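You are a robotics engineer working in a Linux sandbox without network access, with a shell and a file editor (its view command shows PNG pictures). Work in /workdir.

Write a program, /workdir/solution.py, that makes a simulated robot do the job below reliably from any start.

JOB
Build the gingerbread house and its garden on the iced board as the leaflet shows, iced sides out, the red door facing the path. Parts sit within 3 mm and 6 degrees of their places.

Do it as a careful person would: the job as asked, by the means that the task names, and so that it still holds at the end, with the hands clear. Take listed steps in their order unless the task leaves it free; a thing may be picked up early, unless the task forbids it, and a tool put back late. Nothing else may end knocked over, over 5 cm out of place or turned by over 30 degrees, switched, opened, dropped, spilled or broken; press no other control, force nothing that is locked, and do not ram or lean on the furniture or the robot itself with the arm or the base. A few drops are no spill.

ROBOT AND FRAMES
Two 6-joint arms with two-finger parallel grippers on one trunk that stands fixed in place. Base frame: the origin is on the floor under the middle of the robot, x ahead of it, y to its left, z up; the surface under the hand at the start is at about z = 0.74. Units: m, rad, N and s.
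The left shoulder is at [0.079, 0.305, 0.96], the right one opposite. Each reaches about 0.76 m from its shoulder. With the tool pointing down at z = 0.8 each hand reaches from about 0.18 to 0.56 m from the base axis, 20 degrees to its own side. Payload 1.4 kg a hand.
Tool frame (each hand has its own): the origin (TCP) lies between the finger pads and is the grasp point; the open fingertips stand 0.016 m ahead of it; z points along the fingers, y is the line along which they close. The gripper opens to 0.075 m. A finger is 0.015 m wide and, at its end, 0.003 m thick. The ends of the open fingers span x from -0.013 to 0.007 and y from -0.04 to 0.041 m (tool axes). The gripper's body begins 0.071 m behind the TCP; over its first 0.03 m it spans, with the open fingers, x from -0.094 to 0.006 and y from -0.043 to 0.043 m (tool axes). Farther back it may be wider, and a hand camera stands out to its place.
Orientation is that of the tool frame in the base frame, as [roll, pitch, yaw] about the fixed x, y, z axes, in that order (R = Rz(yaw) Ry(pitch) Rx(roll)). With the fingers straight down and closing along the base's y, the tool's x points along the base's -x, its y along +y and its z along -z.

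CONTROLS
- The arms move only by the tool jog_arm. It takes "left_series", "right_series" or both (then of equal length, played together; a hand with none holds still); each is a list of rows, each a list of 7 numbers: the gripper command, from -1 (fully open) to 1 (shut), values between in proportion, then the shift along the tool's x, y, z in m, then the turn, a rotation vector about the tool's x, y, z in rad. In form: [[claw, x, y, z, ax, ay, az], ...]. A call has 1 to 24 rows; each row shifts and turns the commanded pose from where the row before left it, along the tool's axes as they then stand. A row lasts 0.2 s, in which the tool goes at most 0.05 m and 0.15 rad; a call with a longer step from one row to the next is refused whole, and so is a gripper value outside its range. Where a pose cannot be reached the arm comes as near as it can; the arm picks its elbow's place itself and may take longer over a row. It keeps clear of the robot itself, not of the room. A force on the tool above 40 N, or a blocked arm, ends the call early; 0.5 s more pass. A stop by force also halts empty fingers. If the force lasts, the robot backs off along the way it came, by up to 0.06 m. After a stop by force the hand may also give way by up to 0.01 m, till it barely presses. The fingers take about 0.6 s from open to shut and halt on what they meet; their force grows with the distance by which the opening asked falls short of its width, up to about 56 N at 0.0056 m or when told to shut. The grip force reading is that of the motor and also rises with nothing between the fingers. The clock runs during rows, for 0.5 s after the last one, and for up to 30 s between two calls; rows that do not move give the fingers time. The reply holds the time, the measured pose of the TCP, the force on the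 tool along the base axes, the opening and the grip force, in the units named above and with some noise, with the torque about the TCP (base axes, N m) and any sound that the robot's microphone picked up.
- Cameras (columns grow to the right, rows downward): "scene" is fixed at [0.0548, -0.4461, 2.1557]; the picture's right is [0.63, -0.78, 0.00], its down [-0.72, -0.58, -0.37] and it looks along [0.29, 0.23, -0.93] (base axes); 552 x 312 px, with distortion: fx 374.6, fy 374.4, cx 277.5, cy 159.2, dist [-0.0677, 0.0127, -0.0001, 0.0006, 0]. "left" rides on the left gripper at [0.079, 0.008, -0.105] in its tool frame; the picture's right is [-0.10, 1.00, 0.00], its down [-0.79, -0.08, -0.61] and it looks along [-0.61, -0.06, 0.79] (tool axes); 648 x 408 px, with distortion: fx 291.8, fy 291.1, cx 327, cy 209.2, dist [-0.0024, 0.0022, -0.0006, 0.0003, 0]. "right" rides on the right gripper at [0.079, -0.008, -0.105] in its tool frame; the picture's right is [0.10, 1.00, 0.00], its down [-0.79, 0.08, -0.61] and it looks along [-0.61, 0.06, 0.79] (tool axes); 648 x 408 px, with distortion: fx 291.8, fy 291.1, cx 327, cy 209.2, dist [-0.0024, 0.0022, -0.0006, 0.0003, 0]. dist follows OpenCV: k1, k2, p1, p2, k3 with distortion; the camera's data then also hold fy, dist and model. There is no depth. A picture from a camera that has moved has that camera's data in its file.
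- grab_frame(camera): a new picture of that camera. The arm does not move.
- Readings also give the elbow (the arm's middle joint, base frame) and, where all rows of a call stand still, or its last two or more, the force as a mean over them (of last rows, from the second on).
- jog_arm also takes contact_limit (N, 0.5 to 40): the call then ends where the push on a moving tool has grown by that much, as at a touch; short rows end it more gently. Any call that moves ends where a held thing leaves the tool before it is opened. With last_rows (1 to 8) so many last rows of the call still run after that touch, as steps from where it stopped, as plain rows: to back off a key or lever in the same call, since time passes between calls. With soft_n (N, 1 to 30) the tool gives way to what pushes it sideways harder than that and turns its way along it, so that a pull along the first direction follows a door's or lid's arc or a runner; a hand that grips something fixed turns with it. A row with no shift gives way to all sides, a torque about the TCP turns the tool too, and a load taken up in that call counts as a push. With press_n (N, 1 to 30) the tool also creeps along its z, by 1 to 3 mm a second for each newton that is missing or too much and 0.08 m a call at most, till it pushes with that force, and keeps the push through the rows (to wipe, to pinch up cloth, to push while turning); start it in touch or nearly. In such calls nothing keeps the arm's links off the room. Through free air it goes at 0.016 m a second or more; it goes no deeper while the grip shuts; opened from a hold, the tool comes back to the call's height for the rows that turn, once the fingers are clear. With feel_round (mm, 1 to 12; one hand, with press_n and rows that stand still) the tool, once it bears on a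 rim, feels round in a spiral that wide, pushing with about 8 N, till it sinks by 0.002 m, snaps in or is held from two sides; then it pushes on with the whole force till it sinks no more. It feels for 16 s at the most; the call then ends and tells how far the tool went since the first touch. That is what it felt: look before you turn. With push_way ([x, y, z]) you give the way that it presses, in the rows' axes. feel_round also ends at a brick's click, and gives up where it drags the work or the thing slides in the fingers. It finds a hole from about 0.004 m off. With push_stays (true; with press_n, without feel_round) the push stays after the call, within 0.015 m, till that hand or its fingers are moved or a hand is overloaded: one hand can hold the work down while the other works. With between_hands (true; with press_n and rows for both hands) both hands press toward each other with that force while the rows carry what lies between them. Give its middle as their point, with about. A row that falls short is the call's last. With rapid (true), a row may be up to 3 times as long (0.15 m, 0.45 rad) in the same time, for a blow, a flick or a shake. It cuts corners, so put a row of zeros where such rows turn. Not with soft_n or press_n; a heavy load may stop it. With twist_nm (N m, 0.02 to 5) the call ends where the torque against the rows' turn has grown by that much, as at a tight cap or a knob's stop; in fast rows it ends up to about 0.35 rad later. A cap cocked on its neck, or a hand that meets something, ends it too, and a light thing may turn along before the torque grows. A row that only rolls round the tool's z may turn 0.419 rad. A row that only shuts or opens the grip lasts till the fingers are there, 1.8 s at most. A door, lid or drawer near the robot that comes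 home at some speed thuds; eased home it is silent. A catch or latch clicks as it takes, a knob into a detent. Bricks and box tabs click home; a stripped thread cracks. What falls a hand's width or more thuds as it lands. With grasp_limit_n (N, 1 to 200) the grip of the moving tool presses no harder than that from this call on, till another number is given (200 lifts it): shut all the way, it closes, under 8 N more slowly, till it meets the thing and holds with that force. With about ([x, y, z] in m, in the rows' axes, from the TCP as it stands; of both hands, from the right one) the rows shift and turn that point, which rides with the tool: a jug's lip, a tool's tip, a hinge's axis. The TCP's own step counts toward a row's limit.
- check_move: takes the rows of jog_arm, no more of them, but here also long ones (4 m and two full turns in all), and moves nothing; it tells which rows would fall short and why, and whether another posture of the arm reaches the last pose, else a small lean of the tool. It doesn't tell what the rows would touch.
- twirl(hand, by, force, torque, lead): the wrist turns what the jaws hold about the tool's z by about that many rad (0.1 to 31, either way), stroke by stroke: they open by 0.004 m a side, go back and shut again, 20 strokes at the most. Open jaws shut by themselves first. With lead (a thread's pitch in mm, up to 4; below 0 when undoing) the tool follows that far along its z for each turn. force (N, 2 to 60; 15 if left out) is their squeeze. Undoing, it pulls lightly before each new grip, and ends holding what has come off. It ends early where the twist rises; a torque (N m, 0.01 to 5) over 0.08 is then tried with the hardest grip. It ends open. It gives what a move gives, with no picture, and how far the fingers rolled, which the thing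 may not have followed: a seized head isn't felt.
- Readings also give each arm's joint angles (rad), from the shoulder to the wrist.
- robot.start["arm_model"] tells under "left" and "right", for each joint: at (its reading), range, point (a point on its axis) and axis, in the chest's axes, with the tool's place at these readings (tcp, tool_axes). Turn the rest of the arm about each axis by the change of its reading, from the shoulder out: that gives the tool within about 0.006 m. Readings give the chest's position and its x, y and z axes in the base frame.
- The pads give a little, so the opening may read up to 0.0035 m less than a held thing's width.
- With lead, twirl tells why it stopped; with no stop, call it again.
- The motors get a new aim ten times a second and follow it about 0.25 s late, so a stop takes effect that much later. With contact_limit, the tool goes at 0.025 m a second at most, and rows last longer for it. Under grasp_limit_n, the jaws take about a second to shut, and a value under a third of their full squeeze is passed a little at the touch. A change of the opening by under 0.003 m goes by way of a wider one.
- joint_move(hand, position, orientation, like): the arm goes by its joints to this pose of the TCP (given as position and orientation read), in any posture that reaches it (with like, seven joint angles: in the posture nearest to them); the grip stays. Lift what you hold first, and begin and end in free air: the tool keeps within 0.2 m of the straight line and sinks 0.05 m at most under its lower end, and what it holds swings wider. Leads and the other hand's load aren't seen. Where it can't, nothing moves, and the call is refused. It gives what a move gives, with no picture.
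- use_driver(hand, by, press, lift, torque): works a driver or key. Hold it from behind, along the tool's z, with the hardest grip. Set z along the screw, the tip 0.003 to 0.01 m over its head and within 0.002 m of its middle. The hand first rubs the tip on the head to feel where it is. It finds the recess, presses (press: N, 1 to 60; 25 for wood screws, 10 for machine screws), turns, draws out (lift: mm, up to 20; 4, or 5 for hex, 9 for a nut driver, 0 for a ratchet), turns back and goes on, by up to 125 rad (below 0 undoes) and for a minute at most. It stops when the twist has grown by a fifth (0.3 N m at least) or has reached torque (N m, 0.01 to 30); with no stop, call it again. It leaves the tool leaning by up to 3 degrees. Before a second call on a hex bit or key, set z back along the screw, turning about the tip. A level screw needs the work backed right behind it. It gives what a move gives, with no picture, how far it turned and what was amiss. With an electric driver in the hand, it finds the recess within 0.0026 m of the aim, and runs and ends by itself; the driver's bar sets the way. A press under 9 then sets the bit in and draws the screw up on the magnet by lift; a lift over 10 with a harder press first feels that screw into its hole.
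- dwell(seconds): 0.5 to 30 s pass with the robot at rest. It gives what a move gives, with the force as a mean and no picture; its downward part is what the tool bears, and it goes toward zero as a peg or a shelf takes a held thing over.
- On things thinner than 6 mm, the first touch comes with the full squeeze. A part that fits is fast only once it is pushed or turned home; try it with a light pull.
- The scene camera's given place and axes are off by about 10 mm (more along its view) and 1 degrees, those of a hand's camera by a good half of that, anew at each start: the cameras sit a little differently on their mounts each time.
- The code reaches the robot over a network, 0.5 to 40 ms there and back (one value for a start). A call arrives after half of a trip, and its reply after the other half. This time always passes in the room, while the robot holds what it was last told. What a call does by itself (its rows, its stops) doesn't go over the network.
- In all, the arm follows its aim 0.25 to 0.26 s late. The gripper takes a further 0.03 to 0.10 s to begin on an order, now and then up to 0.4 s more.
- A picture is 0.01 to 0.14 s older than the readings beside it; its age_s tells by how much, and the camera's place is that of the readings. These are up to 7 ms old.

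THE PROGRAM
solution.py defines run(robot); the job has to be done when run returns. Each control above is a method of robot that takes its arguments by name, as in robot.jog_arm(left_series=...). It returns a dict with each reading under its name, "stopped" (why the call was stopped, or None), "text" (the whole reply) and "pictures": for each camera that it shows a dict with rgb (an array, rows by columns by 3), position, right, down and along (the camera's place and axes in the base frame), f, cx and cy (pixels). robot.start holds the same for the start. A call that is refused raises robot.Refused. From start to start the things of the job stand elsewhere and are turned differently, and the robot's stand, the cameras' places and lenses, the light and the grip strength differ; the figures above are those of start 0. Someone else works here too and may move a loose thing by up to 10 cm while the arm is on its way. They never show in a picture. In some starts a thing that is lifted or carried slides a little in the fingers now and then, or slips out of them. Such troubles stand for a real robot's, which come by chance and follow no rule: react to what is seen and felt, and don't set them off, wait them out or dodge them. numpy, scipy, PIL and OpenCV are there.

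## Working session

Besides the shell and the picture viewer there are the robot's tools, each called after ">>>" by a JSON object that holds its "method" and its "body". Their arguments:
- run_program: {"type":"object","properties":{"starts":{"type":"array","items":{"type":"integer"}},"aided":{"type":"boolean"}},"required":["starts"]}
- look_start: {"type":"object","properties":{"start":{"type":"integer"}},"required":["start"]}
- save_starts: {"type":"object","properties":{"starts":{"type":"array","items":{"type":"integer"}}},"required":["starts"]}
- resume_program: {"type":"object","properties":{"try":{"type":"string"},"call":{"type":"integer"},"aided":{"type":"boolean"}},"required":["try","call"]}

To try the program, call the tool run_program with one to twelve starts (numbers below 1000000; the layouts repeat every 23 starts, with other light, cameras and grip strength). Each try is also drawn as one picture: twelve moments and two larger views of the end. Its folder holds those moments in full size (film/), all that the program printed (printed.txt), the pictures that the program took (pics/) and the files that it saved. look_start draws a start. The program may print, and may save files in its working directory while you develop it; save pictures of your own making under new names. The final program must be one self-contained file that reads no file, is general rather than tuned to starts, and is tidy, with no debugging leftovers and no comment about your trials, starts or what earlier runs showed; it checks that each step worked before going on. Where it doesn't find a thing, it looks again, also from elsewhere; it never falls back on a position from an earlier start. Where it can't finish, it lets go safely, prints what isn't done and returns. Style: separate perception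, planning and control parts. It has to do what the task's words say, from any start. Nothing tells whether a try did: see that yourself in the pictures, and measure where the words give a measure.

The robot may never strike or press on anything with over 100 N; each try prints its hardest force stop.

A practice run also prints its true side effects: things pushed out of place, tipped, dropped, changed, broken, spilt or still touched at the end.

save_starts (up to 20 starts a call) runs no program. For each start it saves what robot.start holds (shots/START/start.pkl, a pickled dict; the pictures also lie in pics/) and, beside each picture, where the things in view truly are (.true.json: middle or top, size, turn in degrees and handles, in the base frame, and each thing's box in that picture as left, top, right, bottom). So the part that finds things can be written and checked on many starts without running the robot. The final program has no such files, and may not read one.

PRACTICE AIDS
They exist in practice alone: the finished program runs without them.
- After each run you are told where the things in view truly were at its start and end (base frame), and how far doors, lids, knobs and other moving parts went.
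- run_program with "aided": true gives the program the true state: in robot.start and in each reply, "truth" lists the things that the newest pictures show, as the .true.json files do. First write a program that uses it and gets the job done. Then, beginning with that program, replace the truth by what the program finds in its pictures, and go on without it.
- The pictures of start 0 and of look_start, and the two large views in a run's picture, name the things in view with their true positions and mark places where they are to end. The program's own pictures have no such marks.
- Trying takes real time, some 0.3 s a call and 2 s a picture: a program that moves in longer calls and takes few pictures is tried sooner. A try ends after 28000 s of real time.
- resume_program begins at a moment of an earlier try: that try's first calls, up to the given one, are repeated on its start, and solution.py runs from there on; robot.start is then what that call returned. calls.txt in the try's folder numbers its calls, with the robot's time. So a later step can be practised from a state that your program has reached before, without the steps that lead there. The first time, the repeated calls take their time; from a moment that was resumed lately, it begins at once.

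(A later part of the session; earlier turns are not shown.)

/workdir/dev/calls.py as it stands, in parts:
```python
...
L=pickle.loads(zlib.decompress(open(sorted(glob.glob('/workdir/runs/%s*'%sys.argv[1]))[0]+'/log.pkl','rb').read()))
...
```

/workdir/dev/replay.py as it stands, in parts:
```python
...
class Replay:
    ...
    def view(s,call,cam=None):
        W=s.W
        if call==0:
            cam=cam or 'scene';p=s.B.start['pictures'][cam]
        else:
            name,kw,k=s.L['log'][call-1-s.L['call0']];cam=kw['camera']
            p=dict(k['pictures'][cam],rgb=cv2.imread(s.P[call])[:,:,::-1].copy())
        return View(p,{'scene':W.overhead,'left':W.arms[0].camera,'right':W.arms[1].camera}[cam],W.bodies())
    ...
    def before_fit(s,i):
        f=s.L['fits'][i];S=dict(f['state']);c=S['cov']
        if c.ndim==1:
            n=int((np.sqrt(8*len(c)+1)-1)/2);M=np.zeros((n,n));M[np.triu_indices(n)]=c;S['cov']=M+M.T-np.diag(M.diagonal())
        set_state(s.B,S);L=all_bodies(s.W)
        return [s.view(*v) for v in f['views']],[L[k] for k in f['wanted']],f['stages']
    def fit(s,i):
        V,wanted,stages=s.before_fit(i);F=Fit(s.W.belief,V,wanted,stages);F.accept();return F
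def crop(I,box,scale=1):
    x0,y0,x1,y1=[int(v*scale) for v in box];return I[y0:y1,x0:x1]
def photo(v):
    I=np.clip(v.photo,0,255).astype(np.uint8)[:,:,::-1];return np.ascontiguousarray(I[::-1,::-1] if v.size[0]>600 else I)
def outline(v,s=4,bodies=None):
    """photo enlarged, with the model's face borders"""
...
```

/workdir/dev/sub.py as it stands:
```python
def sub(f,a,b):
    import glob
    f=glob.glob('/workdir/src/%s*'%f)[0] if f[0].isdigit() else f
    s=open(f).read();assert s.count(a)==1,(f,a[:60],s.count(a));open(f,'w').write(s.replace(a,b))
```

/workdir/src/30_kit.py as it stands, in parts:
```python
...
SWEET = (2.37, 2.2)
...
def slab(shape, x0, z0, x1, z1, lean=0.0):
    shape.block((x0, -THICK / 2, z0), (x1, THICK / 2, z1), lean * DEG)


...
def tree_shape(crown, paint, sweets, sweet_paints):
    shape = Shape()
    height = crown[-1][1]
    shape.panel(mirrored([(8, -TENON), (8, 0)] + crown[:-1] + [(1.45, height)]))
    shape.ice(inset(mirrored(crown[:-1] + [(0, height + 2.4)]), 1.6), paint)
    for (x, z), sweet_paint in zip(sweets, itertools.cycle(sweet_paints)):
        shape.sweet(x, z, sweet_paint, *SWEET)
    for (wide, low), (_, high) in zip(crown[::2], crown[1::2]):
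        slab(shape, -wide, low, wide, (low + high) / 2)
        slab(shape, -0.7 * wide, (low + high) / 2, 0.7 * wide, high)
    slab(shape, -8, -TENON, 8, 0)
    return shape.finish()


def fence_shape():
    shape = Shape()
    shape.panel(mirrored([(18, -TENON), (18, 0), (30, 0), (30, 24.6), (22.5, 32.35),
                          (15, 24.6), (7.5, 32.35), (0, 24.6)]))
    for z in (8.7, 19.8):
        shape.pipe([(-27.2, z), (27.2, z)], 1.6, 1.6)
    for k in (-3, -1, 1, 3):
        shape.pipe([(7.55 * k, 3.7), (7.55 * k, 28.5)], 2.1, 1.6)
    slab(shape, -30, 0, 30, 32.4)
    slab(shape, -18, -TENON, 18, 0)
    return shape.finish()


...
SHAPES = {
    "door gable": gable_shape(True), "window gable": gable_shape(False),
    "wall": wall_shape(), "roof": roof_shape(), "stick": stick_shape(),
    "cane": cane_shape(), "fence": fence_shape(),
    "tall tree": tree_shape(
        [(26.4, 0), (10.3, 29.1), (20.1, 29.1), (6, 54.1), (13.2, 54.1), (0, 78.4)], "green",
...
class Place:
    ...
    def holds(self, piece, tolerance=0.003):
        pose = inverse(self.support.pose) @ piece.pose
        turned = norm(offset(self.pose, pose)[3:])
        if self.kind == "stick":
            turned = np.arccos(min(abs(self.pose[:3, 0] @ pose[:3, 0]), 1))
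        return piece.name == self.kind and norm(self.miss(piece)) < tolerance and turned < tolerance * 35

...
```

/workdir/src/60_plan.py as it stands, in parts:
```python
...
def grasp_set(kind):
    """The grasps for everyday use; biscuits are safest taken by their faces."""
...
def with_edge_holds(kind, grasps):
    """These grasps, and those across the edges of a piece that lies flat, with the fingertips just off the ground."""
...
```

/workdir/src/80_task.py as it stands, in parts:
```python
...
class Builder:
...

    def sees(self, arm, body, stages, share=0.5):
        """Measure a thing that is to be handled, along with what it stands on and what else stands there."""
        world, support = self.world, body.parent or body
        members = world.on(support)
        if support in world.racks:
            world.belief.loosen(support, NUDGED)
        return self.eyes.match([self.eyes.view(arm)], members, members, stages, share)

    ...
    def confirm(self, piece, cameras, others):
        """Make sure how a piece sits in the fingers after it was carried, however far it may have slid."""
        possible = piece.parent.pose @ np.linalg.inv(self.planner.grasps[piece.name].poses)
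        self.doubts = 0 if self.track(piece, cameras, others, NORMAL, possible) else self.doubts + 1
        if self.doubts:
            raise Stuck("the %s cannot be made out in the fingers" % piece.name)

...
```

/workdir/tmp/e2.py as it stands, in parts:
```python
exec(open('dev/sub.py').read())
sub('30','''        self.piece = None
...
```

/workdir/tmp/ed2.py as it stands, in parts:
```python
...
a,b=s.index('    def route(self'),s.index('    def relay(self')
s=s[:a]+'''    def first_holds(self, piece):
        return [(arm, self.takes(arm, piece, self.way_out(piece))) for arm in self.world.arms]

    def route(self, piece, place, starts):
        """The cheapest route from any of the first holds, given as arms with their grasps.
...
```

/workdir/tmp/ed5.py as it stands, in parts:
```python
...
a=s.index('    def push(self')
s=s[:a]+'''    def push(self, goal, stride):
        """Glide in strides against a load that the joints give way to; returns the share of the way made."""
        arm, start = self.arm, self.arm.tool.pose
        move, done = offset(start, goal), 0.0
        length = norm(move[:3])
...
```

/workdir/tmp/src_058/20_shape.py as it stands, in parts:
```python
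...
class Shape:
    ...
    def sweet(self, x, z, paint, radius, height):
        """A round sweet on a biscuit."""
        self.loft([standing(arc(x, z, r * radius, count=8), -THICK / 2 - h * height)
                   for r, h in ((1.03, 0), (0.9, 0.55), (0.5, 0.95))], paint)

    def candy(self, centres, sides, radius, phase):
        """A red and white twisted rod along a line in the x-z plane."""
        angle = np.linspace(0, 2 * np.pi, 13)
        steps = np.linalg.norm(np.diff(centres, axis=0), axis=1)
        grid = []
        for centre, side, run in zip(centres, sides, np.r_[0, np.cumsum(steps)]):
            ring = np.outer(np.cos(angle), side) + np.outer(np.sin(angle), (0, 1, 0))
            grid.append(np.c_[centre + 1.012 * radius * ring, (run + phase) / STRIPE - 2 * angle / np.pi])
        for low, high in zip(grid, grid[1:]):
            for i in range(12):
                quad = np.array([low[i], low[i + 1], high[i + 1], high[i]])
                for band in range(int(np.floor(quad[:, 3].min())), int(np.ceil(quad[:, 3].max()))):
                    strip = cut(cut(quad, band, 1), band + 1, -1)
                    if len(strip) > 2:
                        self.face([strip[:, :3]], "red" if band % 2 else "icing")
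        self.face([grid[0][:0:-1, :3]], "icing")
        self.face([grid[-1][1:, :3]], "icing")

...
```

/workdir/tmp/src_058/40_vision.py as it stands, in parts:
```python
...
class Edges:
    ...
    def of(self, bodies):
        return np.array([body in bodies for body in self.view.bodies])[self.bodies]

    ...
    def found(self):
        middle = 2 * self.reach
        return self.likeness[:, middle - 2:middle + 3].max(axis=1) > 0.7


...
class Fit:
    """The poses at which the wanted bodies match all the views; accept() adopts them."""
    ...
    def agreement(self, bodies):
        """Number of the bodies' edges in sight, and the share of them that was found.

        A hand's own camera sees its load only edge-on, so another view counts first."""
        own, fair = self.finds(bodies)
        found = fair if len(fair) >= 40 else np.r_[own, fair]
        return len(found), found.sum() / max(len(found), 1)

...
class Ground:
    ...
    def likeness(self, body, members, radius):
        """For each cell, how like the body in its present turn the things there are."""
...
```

View /workdir/tmp/a.png

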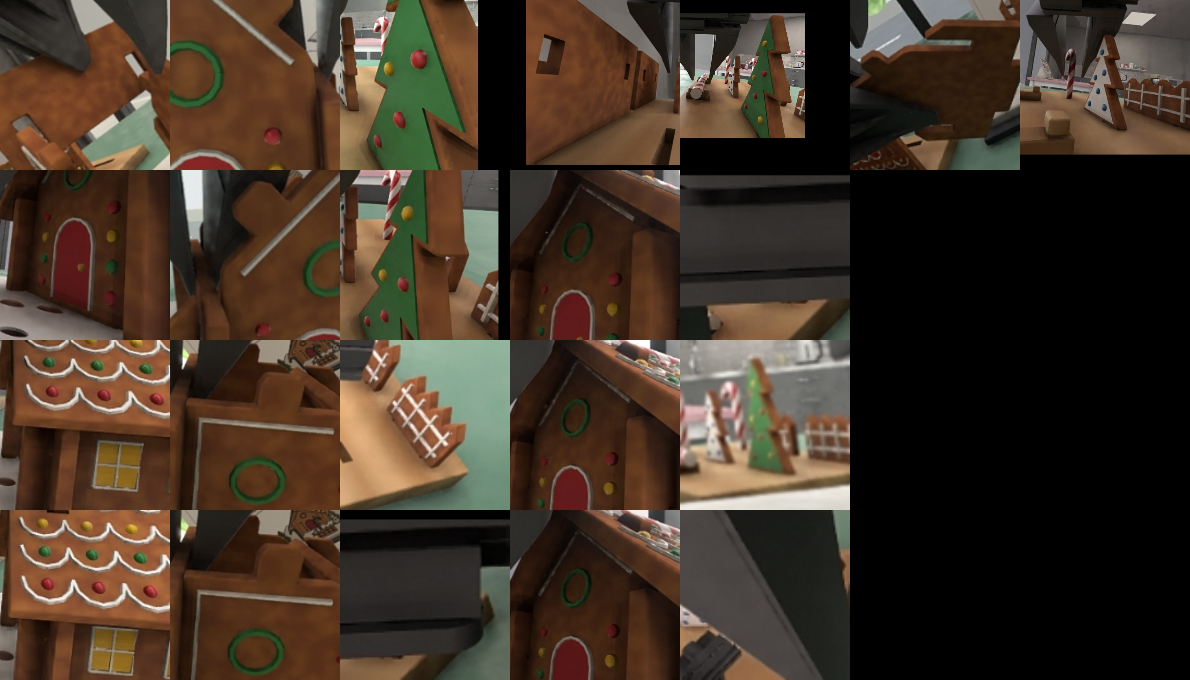

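```bash
cd /workdir; sed -n '1,/def ice/p' src/20_shape.py | sed -n '5,200p' | grep -n "biscuit\|def \|PAINT" ; cat > tmp/e3.py <<'EOF'
exec(open('dev/sub.py').read())
sub('20','''    def candy(self, centres''','''    def ice_the_back(self):
        """Give a biscuit's back what its front has."""
        self.faces += [([loop * (-1, -1, 1) for loop in loops], paint)
                       for loops, paint in self.faces if paint != "biscuit"]

    def candy(self, centres''')
sub('30','''        shape.sweet(x, z, sweet_paint, *SWEET)
''','''        shape.sweet(x, z, sweet_paint, *SWEET)
    shape.ice_the_back()
''')
sub('30','''    slab(shape, -30, 0, 30, 32.4)
''','''    shape.ice_the_back()
    slab(shape, -30, 0, 30, 32.4)
''')
sub('80','''        possible = piece.parent.pose @ np.linalg.inv(self.planner.grasps[piece.name].poses)
''','''        holds = np.linalg.inv(self.planner.grasps[piece.name].poses)
        possible = piece.parent.pose @ holds[holds[:, 1, :3] @ piece.local[1, :3] > 0.9]
''')
EOF
python3 tmp/e3.py; sed -n '/^def patches/,/^class/p' src/40_vision.py; sed -n '/def panel/,/def ice/p' src/20_shape.py
```

```text
2:PAINT = {  # colour under full light, RGB
10:def rectangle(x0, y0, x1, y1):
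14:def arc(x, y, rx, ry=None, start=0, stop=360, count=10):
20:def ribbon(line, width):
31:def mirrored(half):
37:def anticlockwise(loop):
44:def inset(loop, by):
49:def cut(polygon, level, sign):
64:    def __init__(self):
69:    def face(self, loops, paint):
73:    def loft(self, rings, paint, caps=True):
85:    def box(self, low, high, paint, solid=True):
91:    def block(self, low, high, lean=0.0):
96:    def panel(self, outline, holes=()):
97:        """A biscuit that stands in the x-z plane; its iced side faces -y."""
104:    def ice(self, outline, paint, height=0.4):
def patches(shape):
    """Small patches all over a shape: their middles, their normals times area, their hues in light and shade."""
    extent, parts = np.ptp(shape.corners, axis=0), []
    cell = min(np.sqrt(extent[0] * extent[2] / 130), 0.006)
    size = 4 * int(extent.max() / cell + 3)
    for axes in [turn(x=k * 90 * DEG) for k in range(4)] + [turn(y=k * 90 * DEG) for k in (-1, 1)]:
        camera = Body("", local=shifts(shape.middle) @ axes @ shift(z=-2.0))
        drawing = Drawing(types.SimpleNamespace(
            camera=camera, bodies=[Body("", shape)], size=(size, size),
            lens=np.array([8 / cell, 8 / cell, size / 2, size / 2])), 1)
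        (rays, nearness), faces = drawing.rays(), drawing.faces[::2, ::2]
        solid = (faces > 0)[..., None]
        fields = np.dstack([rays / np.maximum(nearness, 0.1)[..., None], COLOURS[drawing.paints[faces]], solid])
        sums = (fields * solid).reshape(size // 4, 4, size // 4, 4, 7).mean(axis=(1, 3)).reshape(-1, 7)
        sums = sums[sums[:, 6] > 0.3]
        means = sums / sums[:, 6:]
        parts.append(np.c_[apply(camera.pose, means[:, :3]), np.outer(sums[:, 6], -axes[:3, 2]) * cell ** 2,
                           hues(0.65 * means[:, 3:6]), hues(0.3 * means[:, 3:6])])
    return np.split(np.concatenate(parts).astype(np.float32), 4, axis=1)


def stray_edges(photo, model):
    """How thickly each part of the photo is covered by edges that the model does not have."""
    def busy(picture):
        picture = unshaded(cv2.GaussianBlur(picture, (0, 0), 0.8))
        return np.sqrt(sum(np.sum(cv2.Sobel(picture, cv2.CV_32F, dx, 1 - dx, scale=0.125) ** 2, axis=2)
                           for dx in (0, 1)))

    excess = np.clip((busy(photo) - 1.5 * cv2.dilate(busy(model), np.ones((5, 5)))) / 5 - 0.8, 0, 2.5)
    return cv2.erode(cv2.dilate(excess, np.ones((7, 7))), np.ones((9, 9)))


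class Surprise:
    def panel(self, outline, holes=()):
        """A biscuit that stands in the x-z plane; its iced side faces -y."""
        self.loops = loops = [anticlockwise(outline)] + [anticlockwise(h)[::-1] for h in holes]
        for loop in loops:
            self.loft([standing(loop, THICK / 2), standing(loop, -THICK / 2)], "dough", caps=False)
        self.face([standing(loop, -THICK / 2) for loop in loops], "dough")
        self.face([standing(loop, THICK / 2)[::-1] for loop in loops], "dough")

    def ice(self, outline, paint, height=0.4):
```

```bash
cd /workdir; sed -i 's/if paint != "biscuit"\]/if paint != "dough"]/' src/20_shape.py; python3 dev/build.py x1; cat > tmp/w8.py <<'EOF'
exec(open('/workdir/dev/replay.py').read())
R=Replay('058_start116');W=R.W
for i in (133,216,296):
    V,wanted,stages=R.before_fit(i);F=Fit(W.belief,V,wanted,stages);print(i,[(b.name,F.agreement([b])[0],round(F.agreement([b])[1],2)) for b in wanted])
EOF
python3 tmp/w8.py; for n in 115 119 120 124; do echo "--- $n"; grep -B4 -A2 -E "Trying again" runs/058_start$n/notes.txt | cut -c1-260; done
```

```text
3356 lines
133 [('garden rack', 248, np.float64(0.35)), ('tall tree', 815, np.float64(0.82)), ('small tree', 215, np.float64(0.87)), ('fence', 0, np.float64(0.0)), ('fence', 71, np.float64(0.85)), ('cane', 187, np.float64(0.77)), ('cane', 74, np.float64(0.88)), ('stick', 301, np.float64(0.65))]
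216 [('tall tree', 430, np.float64(0.96)), ('right finger', 42, np.float64(1.0)), ('right finger', 126, np.float64(0.94)), ('left finger', 11, np.float64(1.0)), ('left finger', 92, np.float64(0.6))]
296 [('tall tree', 287, np.float64(0.85)), ('right finger', 104, np.float64(0.61)), ('right finger', 36, np.float64(0.28)), ('left finger', 42, np.float64(0.64)), ('left finger', 89, np.float64(0.69))]
--- 115
 > take 10.4 l(w7 34,33 z-3+0-10 y+0-10+0 c0.9) r(w7 -19,11 z+7+0+7 y+0+10+0 c0.2) l(w7 -15,73 z+9+0-5 y+0+10+0 c0.4)
 > hand_over 9.4 r(w7 -19,11 z+7+0+7 y+0+10+0 c0.2)
 > hand_over 5.0 l(w7 -15,73 z+9+0-5 y+0+10+0 c0.4)
  !! call 150 left hand out of reach, approached as far as the arm can: row 15 (row 15: the arm would meet the robot's body; short by 0.014 m and 0.052 rad)
Trying again: the left arm cannot get there.
 > hand_over 5.9 l(w7 -38,58 z+7+0-7 y+0+10+0 c1.4)
 > insert 0.4 
--
 > take 7.4 l(w7 -7,73 z-3+0-10 y+0+10+0 c0.3) r(w7 -66,47 z+10+0-3 y+0+10+0 c2.8)
REJ   fit118 N 390l: panel rack 472/0.58, roof 218/0.40 | left hand 1.4/2, panel rack 2.2/2
 > 390 locate panel rack 
REJ   fit121 F 400l: panel rack 442/0.51, roof 177/0.44 | panel rack 1.0/1
Trying again: the left hand does not get round the roof.
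 > take 7.5 l(w7 22,73 z-3+0-10 y+0-10+0 c0.5) r(w7 -66,47 z+10+0-3 y+0+10+0 c2.8)
 > hand_over 7.0 r(w7 -66,47 z+10+0-3 y+0+10+0 c2.8)
--- 119
 > insert 0.3 
 s168(1.0 -0.7 16.9) p169(1.4 -1.1 3.4)F2 p170(1.3 -0.2 0.5)F3 s172(0.9 0.5 0.2) placed176(0.6 0.4 0.3)
== call 176 t=334 real=413 front gable
 > take 3.4 r(w7 -4,51 z-5+0-9 y+0-10+0 c1.3)
Trying again: the wall sticks.
 > take 5.4 r(w7 -4,51 z-5+0-9 y+0-10+0 c3.3)
REJ   fit55 N 205r: panel rack 270/0.15, roof 184/0.81, roof 733/0.09, wall 77/0.79, wall 129/0.13 | right hand 1.8/5, wall 1.1/23, panel rack 4.5/5
--
 s327(-13.4 -3.0 10.5) p328(-9.0 -2.4 7.0)F2 s330(-9.8 -1.5 7.2) p332(-8.7 -1.7 8.2 ~0.7)F2 s334(-8.8 -0.8 8.0) p336(-6.4 2.5 9.6 ~0.6)F1 s338(-6.1 3.7 9.4 ~1.1) p340(-1.1 -0.2 1.2)F0 s342(-0.7 0.5 0.9) placed346(-0.6 0.7 0.0)
== call 346 t=601 real=676 left roof
 > take 7.3 l(w7 1,73 z-3+0-10 y+0+10+0 c0.3) r(w7 -67,54 z+10+0-3 y+0+10+0 c2.8)
REJ   fit101 F 356l: panel rack 481/0.54, roof 330/0.35 | panel rack 0.9/1
Trying again: the left hand does not get round the roof.
 > take 7.5 l(w7 18,74 z-5+0-9 y+0-10+0 c0.5) r(w7 -67,54 z+10+0-3 y+0+10+0 c2.8)
 > hand_over 7.0 r(w7 -67,54 z+10+0-3 y+0+10+0 c2.8)
--- 120
 > take 1.8 r(w11 -11,12 z-7+0-7 y+0-10+0 c1.3)
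 > insert 0.3 
REJ   fit129 N 331r 332l: stick 370/0.63, board 166/0.61, window gable 85/0.89, roof 1383/0.95, roof 553/0.89, wall 14/0.86 | left hand 0.9/2, stick 2.8/53
   TRACK FAILED    fit129 N 331r 332l: stick 370/0.63, board 166/0.61, window gable 85/0.89, roof 1383/0.95, roof 553/0.89, wall 14/0.86 | left hand 0.9/2, stick 2.8/53
Trying again: the stick cannot be made out in the fingers.
 > insert 0.6 
   SLID fit130 [  -3    4    1  245   59 -222]
--- 124
 > take 7.6 l(w7 7,72 z+0+0-10 y+0+10+0 c0.3) r(w7 -62,38 z+10+0-3 y+0+10+0 c3.1)
REJ   fit112 N 295l: panel rack 379/0.57, roof 265/0.58 | left hand 1.5/2, panel rack 2.7/0
 > 295 locate panel rack 
REJ   fit114 N 302l: panel rack 400/0.53, roof 260/0.37 | panel rack 1.4/1
Trying again: the left hand does not see the roof.
 > take 8.2 l(w7 28,72 z+0+0-10 y+0-10+0 c0.9) r(w7 -66,47 z+10+0-3 y+0+10+0 c3.0)
 > hand_over 7.3 r(w7 -66,47 z+10+0-3 y+0+10+0 c3.0)
--
 s348(12.4 0.1 12.5) p349(2.6 -0.5 0.9)F1 s351(1.7 -0.7 1.5) p352(0.7 1.2 0.2)F3 s354(1.2 1.1 1.0 ~0.7) s357(1.0 0.6 1.3) placed361(2.0 0.0 -0.2)
== call 361 t=616 real=745 right roof
 > take 1.8 r(w11 -15,13 z+5+0-9 y+0+10+0 c1.1)
  !! call 362 right hand out of reach, approached as far as the arm can: row 21 (row 21: the arm would meet the other arm; short by 0.006 m and 0.052 rad)
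Trying again: the right arm cannot get there.
 > take 2.1 r(w11 11,12 z+7+0-7 y+0+10+0 c1.6)
 > insert 0.5 
```

```bash
cd /workdir; cat > tmp/w9.py <<'EOF'
exec(open('/workdir/dev/replay.py').read())
ims=[]
for run,i in (('058_start115',121),('058_start119',101),('058_start124',114),('058_start119',55)):
    R=Replay(run);F=R.fit(i);v=R.view(*R.L['fits'][i]['views'][0]);I=outline(v,2)
    e=F.edges[0]
    for (u,w),ok in zip(e.pixels,e.found()):
        cv2.circle(I,(int(I.shape[1]-1-(2*u+.5)),int(I.shape[0]-1-(2*w+.5))),2,(0,255,0) if ok else (0,0,255),-1)
    ims.append(cv2.resize(I,None,fx=.55,fy=.55,interpolation=cv2.INTER_AREA))
cv2.imwrite('tmp/a.png',np.vstack([np.hstack(ims[k:k+2]) for k in (0,2)]))
EOF
python3 tmp/w9.py; python3 dev/calls.py 058_start119 184 204 | cut -c1-200
```

```text
184 r n6 at 405 95 837 by -9 3 -38 lag -1 -1 -4 F 0 0 0 w21.0/0.1
185 pic r; 186 r n3 at 404 98 837 by -1 2 -1 lag -3 -4 -10 F 0 0 1 w21.0/0.1
187 r n3 at 403 97 835 by -1 -1 -2 lag -2 -3 -7 F 0 0 2 w21.0/0.0
188 r n6 at 414 115 796 by 11 18 -39 lag 1 2 -3 F -1 -3 1 w21.0/0.0
189 pic r; 190 r n3 at 418 117 797 by 4 2 1 lag 1 0 -5 F -1 0 0 w21.0/0.1
191 r n3 at 417 115 795 by 0 -2 -2 lag 4 -4 5 F 1 2 0 w21.0/0.1
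192 r n2 at 416 116 796 by -1 1 0 lag 1 -2 -1 F 0 0 1 w7.4/8.2
193 r n4 at 415 113 797 by -2 -3 1 lag 5 3 16 F -1 -1 -2 w7.3/7.1
194 r n4 at 415 113 797 by 0 0 1 lag 6 2 19 F 2 3 -2 w7.4/7.3
195 r n4 at 413 111 798 by -1 -2 0 lag 11 7 28 F 0 0 -3 w7.3/6.8
196 r n5 at 413 110 798 by 0 -1 1 lag 13 9 31 F 1 2 -4 w7.4/7.5
197 r n5 at 413 111 799 by 0 0 1 lag 17 16 41 F 1 1 -5 w7.3/6.8
198 r n5 at 414 110 801 by 1 -1 2 lag 21 20 47 F 0 0 -6 w7.3/7.0
199 r n5 at 411 111 797 by -3 1 -3 lag 2 3 -12 F 0 -2 4 w6.9/6.5
200 r n2 at 411 111 798 by 0 0 0 lag 0 -1 0 F 0 -1 0 w37.0/0.1
201 r n8 at 401 87 832 by -9 -24 35 lag 0 -3 8 F 1 2 -1 w37.0/0.1
202 r n3 at 404 93 871 by 3 6 38 lag 2 0 12 F 2 1 -1 w37.0/0.1
203 r n2 at 404 94 870 by 0 0 -1 lag 1 -1 1 F 0 0 0 w0.0/42.5
204 r n2 at 404 94 870 by 0 0 0 lag 0 -1 0 F 0 0 0 w21.2/0.0
```

View /workdir/tmp/a.png

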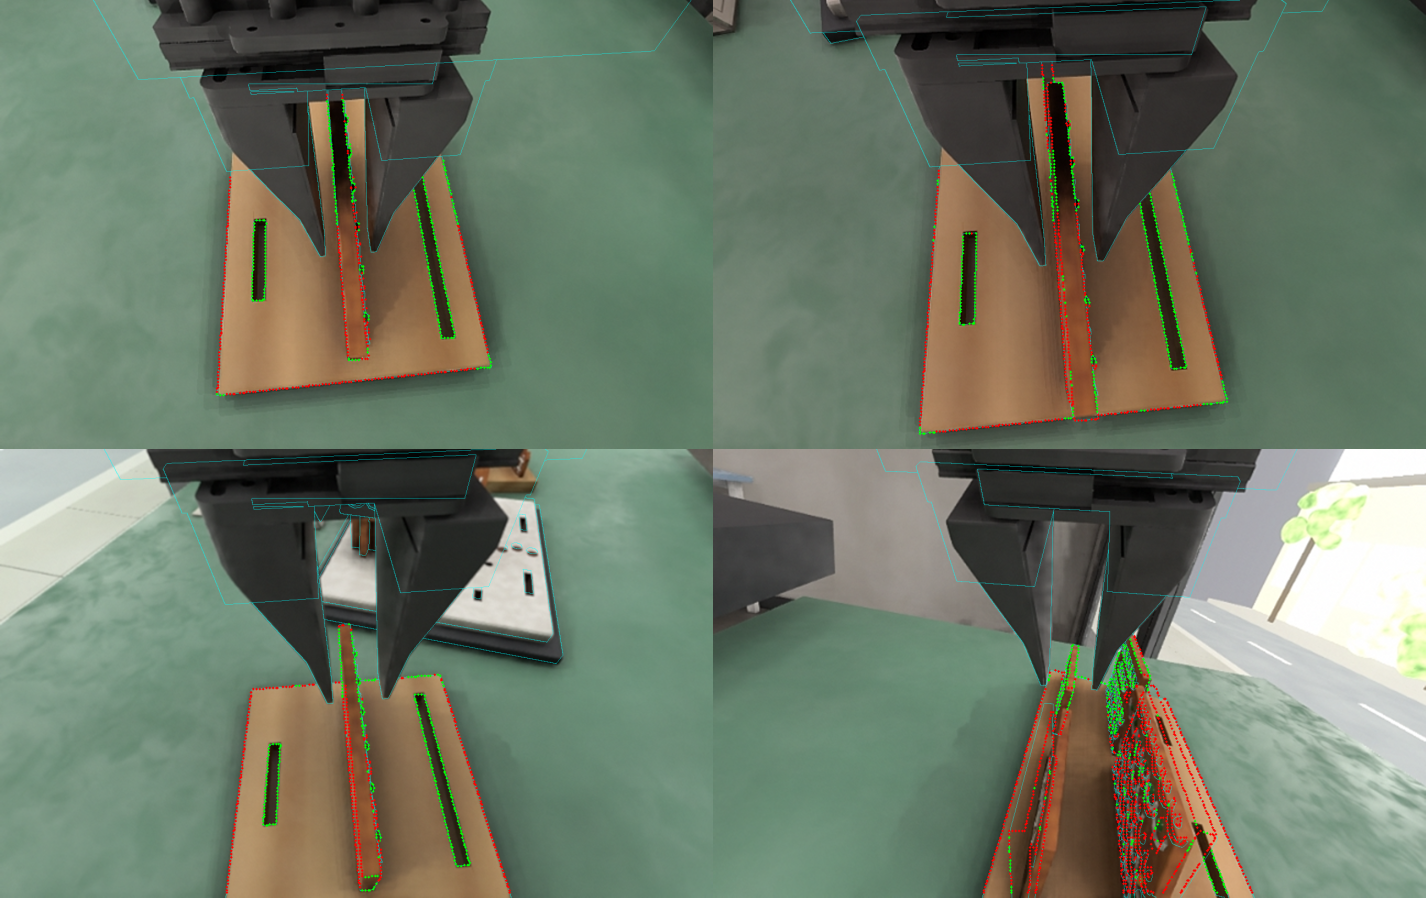

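```bash
cd /workdir; sed -n '/^class Edges/,/^class Fit/p' src/40_vision.py; cat > tmp/w10.py <<'EOF'
exec(open('/workdir/dev/replay.py').read())
R=Replay('058_start115');F=R.fit(121);v=R.view(*R.L['fits'][121]['views'][0]);I=outline(v,8)
P=cv2.resize(photo(v),None,fx=8,fy=8,interpolation=cv2.INTER_CUBIC)
box=(190,300,460,375)
cv2.imwrite('tmp/a.png',cv2.resize(np.vstack([crop(I,box,8),crop(P,box,8)]),None,fx=.65,fy=.65,interpolation=cv2.INTER_AREA))
EOF
python3 tmp/w10.py
```

```text
class Edges:
    """Model edges in one view, each with its likeness to the photo along its normal."""

    WINDOW = 3

    def __init__(self, view, wanted, shrink, reach=0, learn=False):
        drawing, photo = Drawing(view, shrink), view.shrunk(shrink) if reach else None
        model = cv2.GaussianBlur(drawing.paint(photo, learn), (0, 0), 0.9)
        is_wanted = np.array([body in wanted for body in view.bodies] + [False])
        coarse = drawing.faces[::2, ::2]
        allowed = cv2.dilate(is_wanted[drawing.bodies][coarse].astype(np.uint8), np.ones((3, 3))) > 0
        allowed &= cv2.dilate((drawing.paints == HIDDEN)[coarse].astype(np.uint8), np.ones((7, 7))) == 0
        allowed[:4], allowed[-4:], allowed[:, :4], allowed[:, -4:] = False, False, False, False
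        pixels, normals = edge_pixels(model, allowed)
        face, points = drawing.nearest_face(pixels, normals)
        keep = is_wanted[drawing.bodies[face]]
        self.view, self.shrink, self.reach, self.lens = view, shrink, reach, drawing.lens
        self.pixels, self.normals, self.points = pixels[keep], normals[keep], points[keep]
        self.bodies = drawing.bodies[face[keep]]
        self.likeness = np.zeros((0, 4 * reach + 1))
        if len(self.pixels) and reach:
            self.likeness = self.compare(unshaded(model), unshaded(cv2.GaussianBlur(photo, (0, 0), 0.6)))

    def compare(self, model, photo):
        pattern = slopes(model, self.pixels, self.normals, self.WINDOW)
        seen = slopes(photo, self.pixels, self.normals, self.WINDOW + self.reach)
        taper = np.hanning(pattern.shape[1] + 4)[2:-2].astype(np.float32)
        windows = np.lib.stride_tricks.sliding_window_view
        product = np.einsum("nsck,nkc->ns", windows(seen, len(taper), axis=1),
                            pattern * taper[:, None])
        own = (np.sum(pattern ** 2, axis=2) @ taper)[:, None]
        other = windows(np.sum(seen ** 2, axis=2), len(taper), axis=1) @ taper
        return product / np.sqrt(own * (other + 0.06 * own + 20) + 1e-6)

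    def pull(self, pose):
        """Shift of each edge along its normal, if it were nudged along with this frame."""
        x, y, z = self.points.T
        nx, ny = (self.normals * self.lens[:2]).T
        to_frame = inverse(pose) @ self.view.camera.pose
        force = np.c_[nx / z, ny / z, -(nx * x + ny * y) / z ** 2] @ to_frame[:3, :3].T
        return np.c_[force, np.cross(apply(to_frame, self.points), force)]

    def jacobian(self, free):
        """Shift of each edge along its normal for a nudge of each free body."""
        columns = []
        for body in free:
            carried = np.array([other.rides_on(body) for other in self.view.bodies], float)
            sign = carried[self.bodies] - self.view.camera.rides_on(body)
            columns.append(self.pull(body.pose) * sign[:, None])
        return np.hstack(columns)

    def information(self, bodies, pose):
        """What the edges of these bodies tell about a nudge of them all."""
        rows = (self.pull(pose) * np.sqrt(self.worth())[:, None])[self.of(bodies)]
        return rows.T @ rows

    def of(self, bodies):
        return np.array([body in bodies for body in self.view.bodies])[self.bodies]

    def worth(self):
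        """Each edge's weight; the many edges of one body share their errors."""
        return 2.0 / (1 + np.bincount(self.bodies)[self.bodies] / 40)

    def found(self):
        middle = 2 * self.reach
        return self.likeness[:, middle - 2:middle + 3].max(axis=1) > 0.7


class Belief:
    """The joint uncertainty of all that is estimated; each thing holds its own mean."""

    def __init__(self):
        self.slots = {}
        self.covariance = np.zeros((0, 0))

    def rows(self, things):
        return np.concatenate([self.slots[thing] for thing in things])

    def about(self, things):
        rows = self.rows(things)
        return self.covariance[np.ix_(rows, rows)]

    def doubt(self, thing, sigma, pivot=None):
        """Forget what was learnt of a thing and give it this uncertainty."""
        if thing not in self.slots:
            self.slots[thing] = len(self.covariance) + np.arange(len(sigma))
            self.covariance = np.pad(self.covariance, (0, len(sigma)))
        self.covariance[self.slots[thing]] = self.covariance[:, self.slots[thing]] = 0
        self.loosen(thing, sigma, pivot)

    def loosen(self, thing, sigma, pivot=None):
        """Add uncertainty, in the thing's own axes or in those of a pivot's pose."""
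        rows, root = self.slots[thing], np.diag(sigma)
        if pivot is not None:
            local = inverse(thing.pose) @ pivot
            axes = local[:3, :3]
            root = np.block([[axes, np.cross(local[:3, 3], axes.T).T], [0 * axes, axes]]) @ root
        self.covariance[np.ix_(rows, rows)] += root @ root.T

    def loosen_together(self, steps):
        """Add the uncertainty that all these things have made their steps at once."""
        rows, step = self.rows(steps), np.concatenate(list(steps.values()))
        self.covariance[np.ix_(rows, rows)] += np.outer(step, step)

    def predict(self, thing, sources, gain, noise):
        """The thing's error becomes gain times its sources' errors, plus noise."""
        rows, origin = self.slots[thing], self.rows(sources)
        self.covariance[rows] = gain @ self.covariance[origin]
        self.covariance[:, rows] = self.covariance[:, origin] @ gain.T
        self.covariance[np.ix_(rows, rows)] += noise

    def update(self, things, step, covariance):
        """Some things were measured; all that is tied to them follows."""
        before = self.about(things)
        gain = np.linalg.solve(before, self.covariance[self.rows(things)]).T
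        after = self.covariance - gain @ (before - covariance) @ gain.T
        self.covariance = (after + after.T) / 2
        for thing, rows in self.slots.items():
            thing.move(gain[rows] @ step)


def best_guess(merit, jacobian, centre, covariance, reach):
    """Among draws from the prior, the nudge that puts most edges on their like."""
    rng = np.random.default_rng(0)
    root = np.linalg.cholesky(covariance)
    root = root @ np.linalg.svd(jacobian @ root, full_matrices=False)[2][:7].T
    soft = cv2.GaussianBlur(cv2.dilate(merit.astype(np.float32), np.ones((1, 3))), (9, 1), 1.6)
    soft = np.pad(soft - 0.7 * soft.mean(axis=1, keepdims=True), ((0, 0), (1, 1)))
    rows = np.arange(len(merit))[:, None]
    best = np.zeros(root.shape[1])
    for scale in (1.0, 1.0, 1.0, 0.5, 0.3, 0.15):
        draws = best + scale * rng.standard_normal((300, len(best)))
        draws[0] = best
        moves = (jacobian @ centre)[:, None] + (jacobian @ root) @ draws.T
        index = np.clip(np.rint(2 * (moves + reach)).astype(int) + 1, 0, soft.shape[1] - 1)
        best = draws[np.argmax(soft[rows, index].sum(axis=0) - 0.5 * np.sum(draws ** 2, axis=1))]
    return centre + root @ best


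def solve_step(edge_sets, free, centre, covariance, search):
    """One nudge of all free bodies; returns it with its covariance."""
    information = np.linalg.inv(covariance)
    jacobian = np.vstack([edges.jacobian(free) for edges in edge_sets])
    likeness = np.vstack([edges.likeness for edges in edge_sets])
    worth = np.concatenate([edges.worth() for edges in edge_sets])
    if len(likeness) < 5:
        return centre, covariance
    reach = edge_sets[0].reach
    merit = np.clip(likeness, 0, 1) ** 3
    step = best_guess(merit, jacobian, centre, covariance, reach) if search else 0 * centre
    before, here, after = likeness[:, :-2], likeness[:, 1:-1], likeness[:, 2:]
    peak = np.where((here > before) & (here >= after) & (here > 0.5), merit[:, 1:-1], 0)
    place = (np.arange(1, likeness.shape[1] - 1) - 2 * reach
             + 0.5 * (after - before) / np.maximum(2 * here - before - after, 1e-6)) / 2
    rows = np.arange(len(likeness))
    for width in (3.0, 2.2, 1.6, 1.2, 1.0, 0.8, 0.8):
        miss = place - (jacobian @ step)[:, None]
        weights = peak / (1 + (miss / width) ** 2) ** 2
        choice = weights.argmax(axis=1)
        weight = weights[rows, choice] * worth
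        hessian = information + (jacobian * weight[:, None]).T @ jacobian
        step = np.linalg.solve(hessian, information @ centre
                               + jacobian.T @ (weight * np.where(weight > 0, place[rows, choice], 0)))
    return step, np.linalg.inv(hessian)


def uncertain(belief, views, wanted):
    """The estimated bodies on which the wanted ones' places in the views depend."""
    ends = list(wanted) + [view.camera for view in views]
    return [thing for thing in belief.slots if any(end.rides_on(thing) for end in ends)]


# Stages of a fit: shrink factor, reach in pixels, search, learn the colours.
ROUGH = ((4, 12, True, False), (2, 6, False, False), (1, 4, False, True), (1, 3, False, True))
NORMAL = ((2, 8, True, False), (1, 4, False, True), (1, 3, False, True))
FINE = ((1, 6, True, True), (1, 3, False, True))


class Fit:Traceback (most recent call last):
  File "/workdir/tmp/w10.py", line 2, in <module>
    R=Replay('058_start115');F=R.fit(121);v=R.view(*R.L['fits'][121]['views'][0]);I=outline(v,8)
                                                                                    ~~~~~~~^^^^^
  File "<string>", line 41, in outline
  File "/workdir/src/40_vision.py", line 91, in __init__
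    self.faces = rasterise(
                 ~~~~~~~~~^
        *map(np.concatenate, (starts, ends, owners)), self.planes,
        ^^^^^^^^^^^^^^^^^^^^^^^^^^^^^^^^^^^^^^^^^^^^^^^^^^^^^^^^^^
        scaled_lens(self.lens, 2), (2 * self.size[0], 2 * self.size[1]))
        ^^^^^^^^^^^^^^^^^^^^^^^^^^^^^^^^^^^^^^^^^^^^^^^^^^^^^^^^^^^^^^^^
  File "/workdir/src/40_vision.py", line 55, in rasterise
    keys = np.repeat(first - slope * before, length) + np.repeat(slope, length) * count
           ~~~~~~~~~^^^^^^^^^^^^^^^^^^^^^^^^^^^^^^^^
    return _wrapfunc(a, 'repeat', repeats, axis=axis)
    return bound(*args, **kwds)
ValueError: repeats may not contain negative values.
```

View /workdir/tmp/a.png

```text
The path /workdir/tmp/a.png does not exist. Please provide a valid path.
```

```bash
cd /workdir; sed -i 's/outline(v,8)/outline(v,4)/; s/fx=8,fy=8/fx=4,fy=4/; s/box,8)/box,4)/g; s/fx=.65,fy=.65,interpolation=cv2.INTER_AREA/fx=1.2,fy=1.2/' tmp/w10.py; cat >> tmp/w10.py <<'EOF'
e=F.edges[0];sel=e.of([R.W.racks[0]])&~e.found()
print(sel.sum(),np.round(e.likeness[sel].mean(axis=0),2));print(v.photo[60,400],v.photo[120,480],v.photo[30,300])
EOF
python3 tmp/w10.py; sed -n '/^PAINT/,/^def /p' src/20_shape.py; sed -n '/    def paint/,/^def edge_pixels/p' src/40_vision.py; sed -n '/^def unshaded/,/^def /p' src/40_vision.py
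```

```text
215 [0.24 0.31 0.38 0.44 0.48 0.51 0.52 0.5  0.46 0.41 0.35 0.28 0.21]
[176.868 139.009  99.033] [117.913 142.947 122.96 ] [ 98.1   125.096 104.022]
PAINT = {  # colour under full light, RGB
    "dough": (165, 95, 52), "icing": (215, 202, 190), "red": (165, 38, 34),
    "green": (66, 112, 52), "yellow": (205, 155, 48), "blue": (85, 125, 170),
    "pane": (228, 175, 55), "snow": (232, 228, 224), "hole": (35, 25, 22),
    "button": (140, 100, 85), "slate": (62, 62, 68), "wood": (195, 150, 105),
    "slot": (70, 50, 35), "metal": (72, 72, 72), "table": (120, 155, 136), "hidden": (90, 90, 90)}


def rectangle(x0, y0, x1, y1):
    def paint(self, photo, learn):
        """Colour the faces; with learn, as their insides look in the photo."""
        light = np.interp(self.rises, (-1, 0, 1), (0.35, 0.62, 1.0))
        colours = COLOURS[self.paints] * light[:, None]
        if learn:
            faces = self.faces.astype(np.float32)
            kernel = np.ones((7, 7), np.uint8)
            inside = (cv2.erode(faces, kernel) == cv2.dilate(faces, kernel))[::2, ::2]
            face, seen = self.faces[::2, ::2][inside], photo[inside]
            area = np.bincount(face, minlength=len(colours))[:, None]
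            sums = np.stack([np.bincount(face, seen[:, c], len(colours)) for c in range(3)], 1)
            weight = np.sqrt(area) * (self.paints != HIDDEN)[:, None]
            gain = (((sums / np.maximum(area, 1) * weight).sum(axis=0) + 1)
                    / ((colours * weight).sum(axis=0) + 1))
            self.gain = np.clip(gain, 0.5, 1.6)
            colours = colours * self.gain
            trust = np.where(np.abs(sums - area * colours).max(axis=1, keepdims=True)
                             < 90 * area, 1.0, 0.0)
            colours = (sums * trust + 4 * colours) / (area * trust + 4)
        picture = colours.astype(np.float32)[self.faces]
        return cv2.resize(picture, self.size, interpolation=cv2.INTER_AREA)

    def rays(self):
        """Each pixel's line of sight, and the inverse depth of what it meets."""
        grid = np.stack(np.meshgrid(*map(np.arange, self.size)), axis=-1) - 0.25
        rays = np.dstack([(grid - self.lens[2:]) / self.lens[:2], np.ones(grid.shape[:2])])
        return rays, np.sum(rays * self.planes[self.faces[::2, ::2]], axis=2)

    def nearest_face(self, pixels, normals):
        """The face in front at each edge pixel, and its point in the camera's axes."""
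        rays = np.c_[(pixels - self.lens[2:]) / self.lens[:2], np.ones(len(pixels))]
        best, face = np.full(len(pixels), 0.2), np.zeros(len(pixels), int)
        for side in (-1.0, 0.0, 1.0):
            fine = np.rint((pixels + side * normals) * 2 + 0.5).astype(int)
            here = self.faces[fine[:, 1], fine[:, 0]]
            nearness = np.sum(self.planes[here] * (rays + np.c_[
                side * normals / self.lens[:2], np.zeros(len(pixels))]), axis=1)
            closer = (nearness > best) & (here > 0)
            best, face = np.where(closer, nearness, best), np.where(closer, here, face)
        return face, rays / best[:, None]


class View:
    """A picture freed of distortion, with its camera and the bodies it may show."""

    def __init__(self, picture, camera, bodies):
        self.camera, self.bodies, self.limbs = camera, list(bodies), None
        self.lens = np.array([picture["f"], picture.get("fy", picture["f"]),
                              picture["cx"], picture["cy"]], float)
        fx, fy, cx, cy = self.lens
        matrix = np.array([[fx, 0, cx], [0, fy, cy], [0, 0, 1]])
        rgb = np.asarray(picture["rgb"], np.float32)
        self.size = (rgb.shape[1], rgb.shape[0])
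        maps = cv2.initUndistortRectifyMap(
            matrix, np.asarray(picture.get("dist", np.zeros(5)), float), None, matrix,
            self.size, cv2.CV_32FC1)
        self.photo = cv2.remap(rgb, *maps, cv2.INTER_CUBIC, borderMode=cv2.BORDER_REPLICATE)

    def but(self, **changes):
        view = copy.copy(self)
        vars(view).update(changes)
        return view

    def shrunk(self, shrink):
        size = (self.size[0] // shrink, self.size[1] // shrink)
        return cv2.resize(self.photo[:size[1] * shrink, :size[0] * shrink], size,
                          interpolation=cv2.INTER_AREA)

    def project(self, points):
        seen = apply(inverse(self.camera.pose), points)
        return seen[..., :2] / np.maximum(seen[..., 2:], NEAR) * self.lens[:2] + self.lens[2:]


def edge_pixels(picture, allowed):
def unshaded(picture):
    """Shadows change brightness but not hue, so brightness is made to count less."""
    return cv2.transform(np.log(np.maximum(picture, 0) + 30), 260 * (np.eye(3) - 0.2))


def slopes(picture, pixels, normals, reach):
```

View /workdir/tmp/a.png

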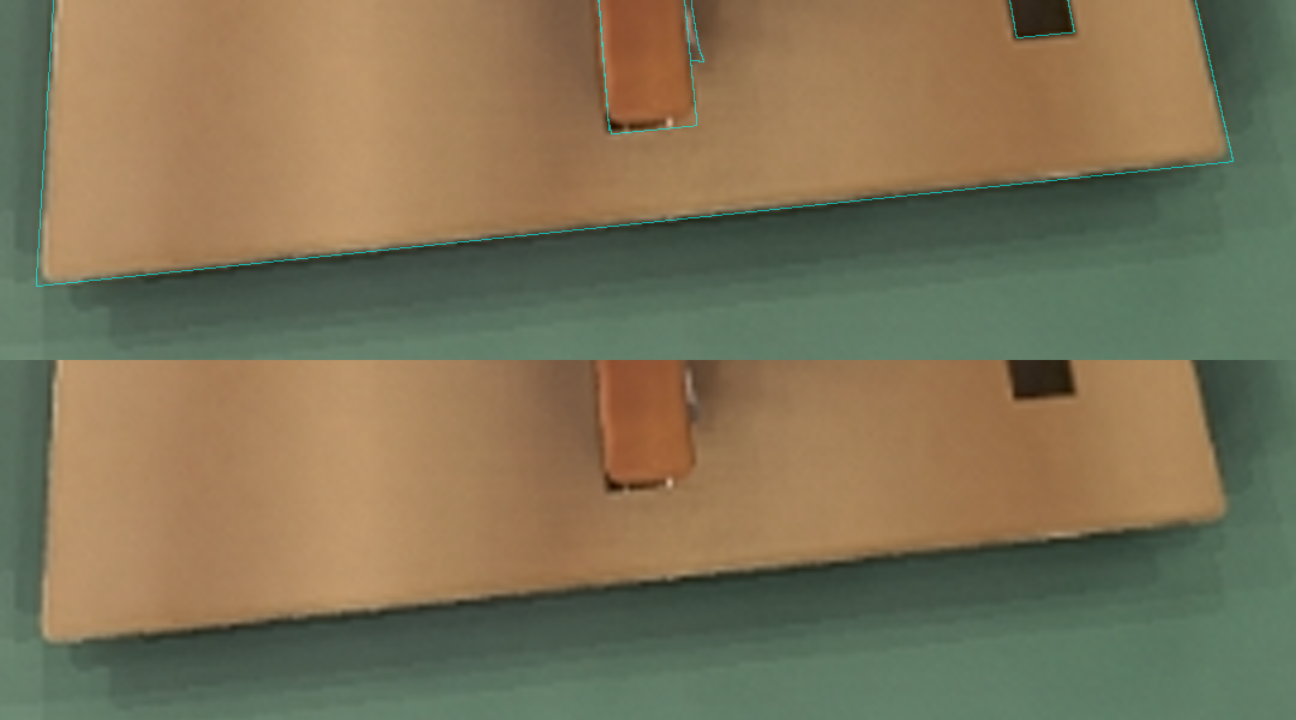

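```bash
cd /workdir; sed -i 's/def sees(self, arm, body, stages, share=0.5):/def sees(self, arm, body, stages, share=0.42):/' src/80_task.py; python3 dev/build.py x11; python3 -c "
exec(open('dev/lib.py').read())
for k in SHAPES: print(k,len(with_edge_holds(k,grasp_set(k)))-len(grasp_set(k)),end='; ')"
```

```text
3423 lines
door gable 176; window gable 176; wall 600; roof 16; stick 0; cane 440; fence 152; tall tree 272; small tree 272; 
```

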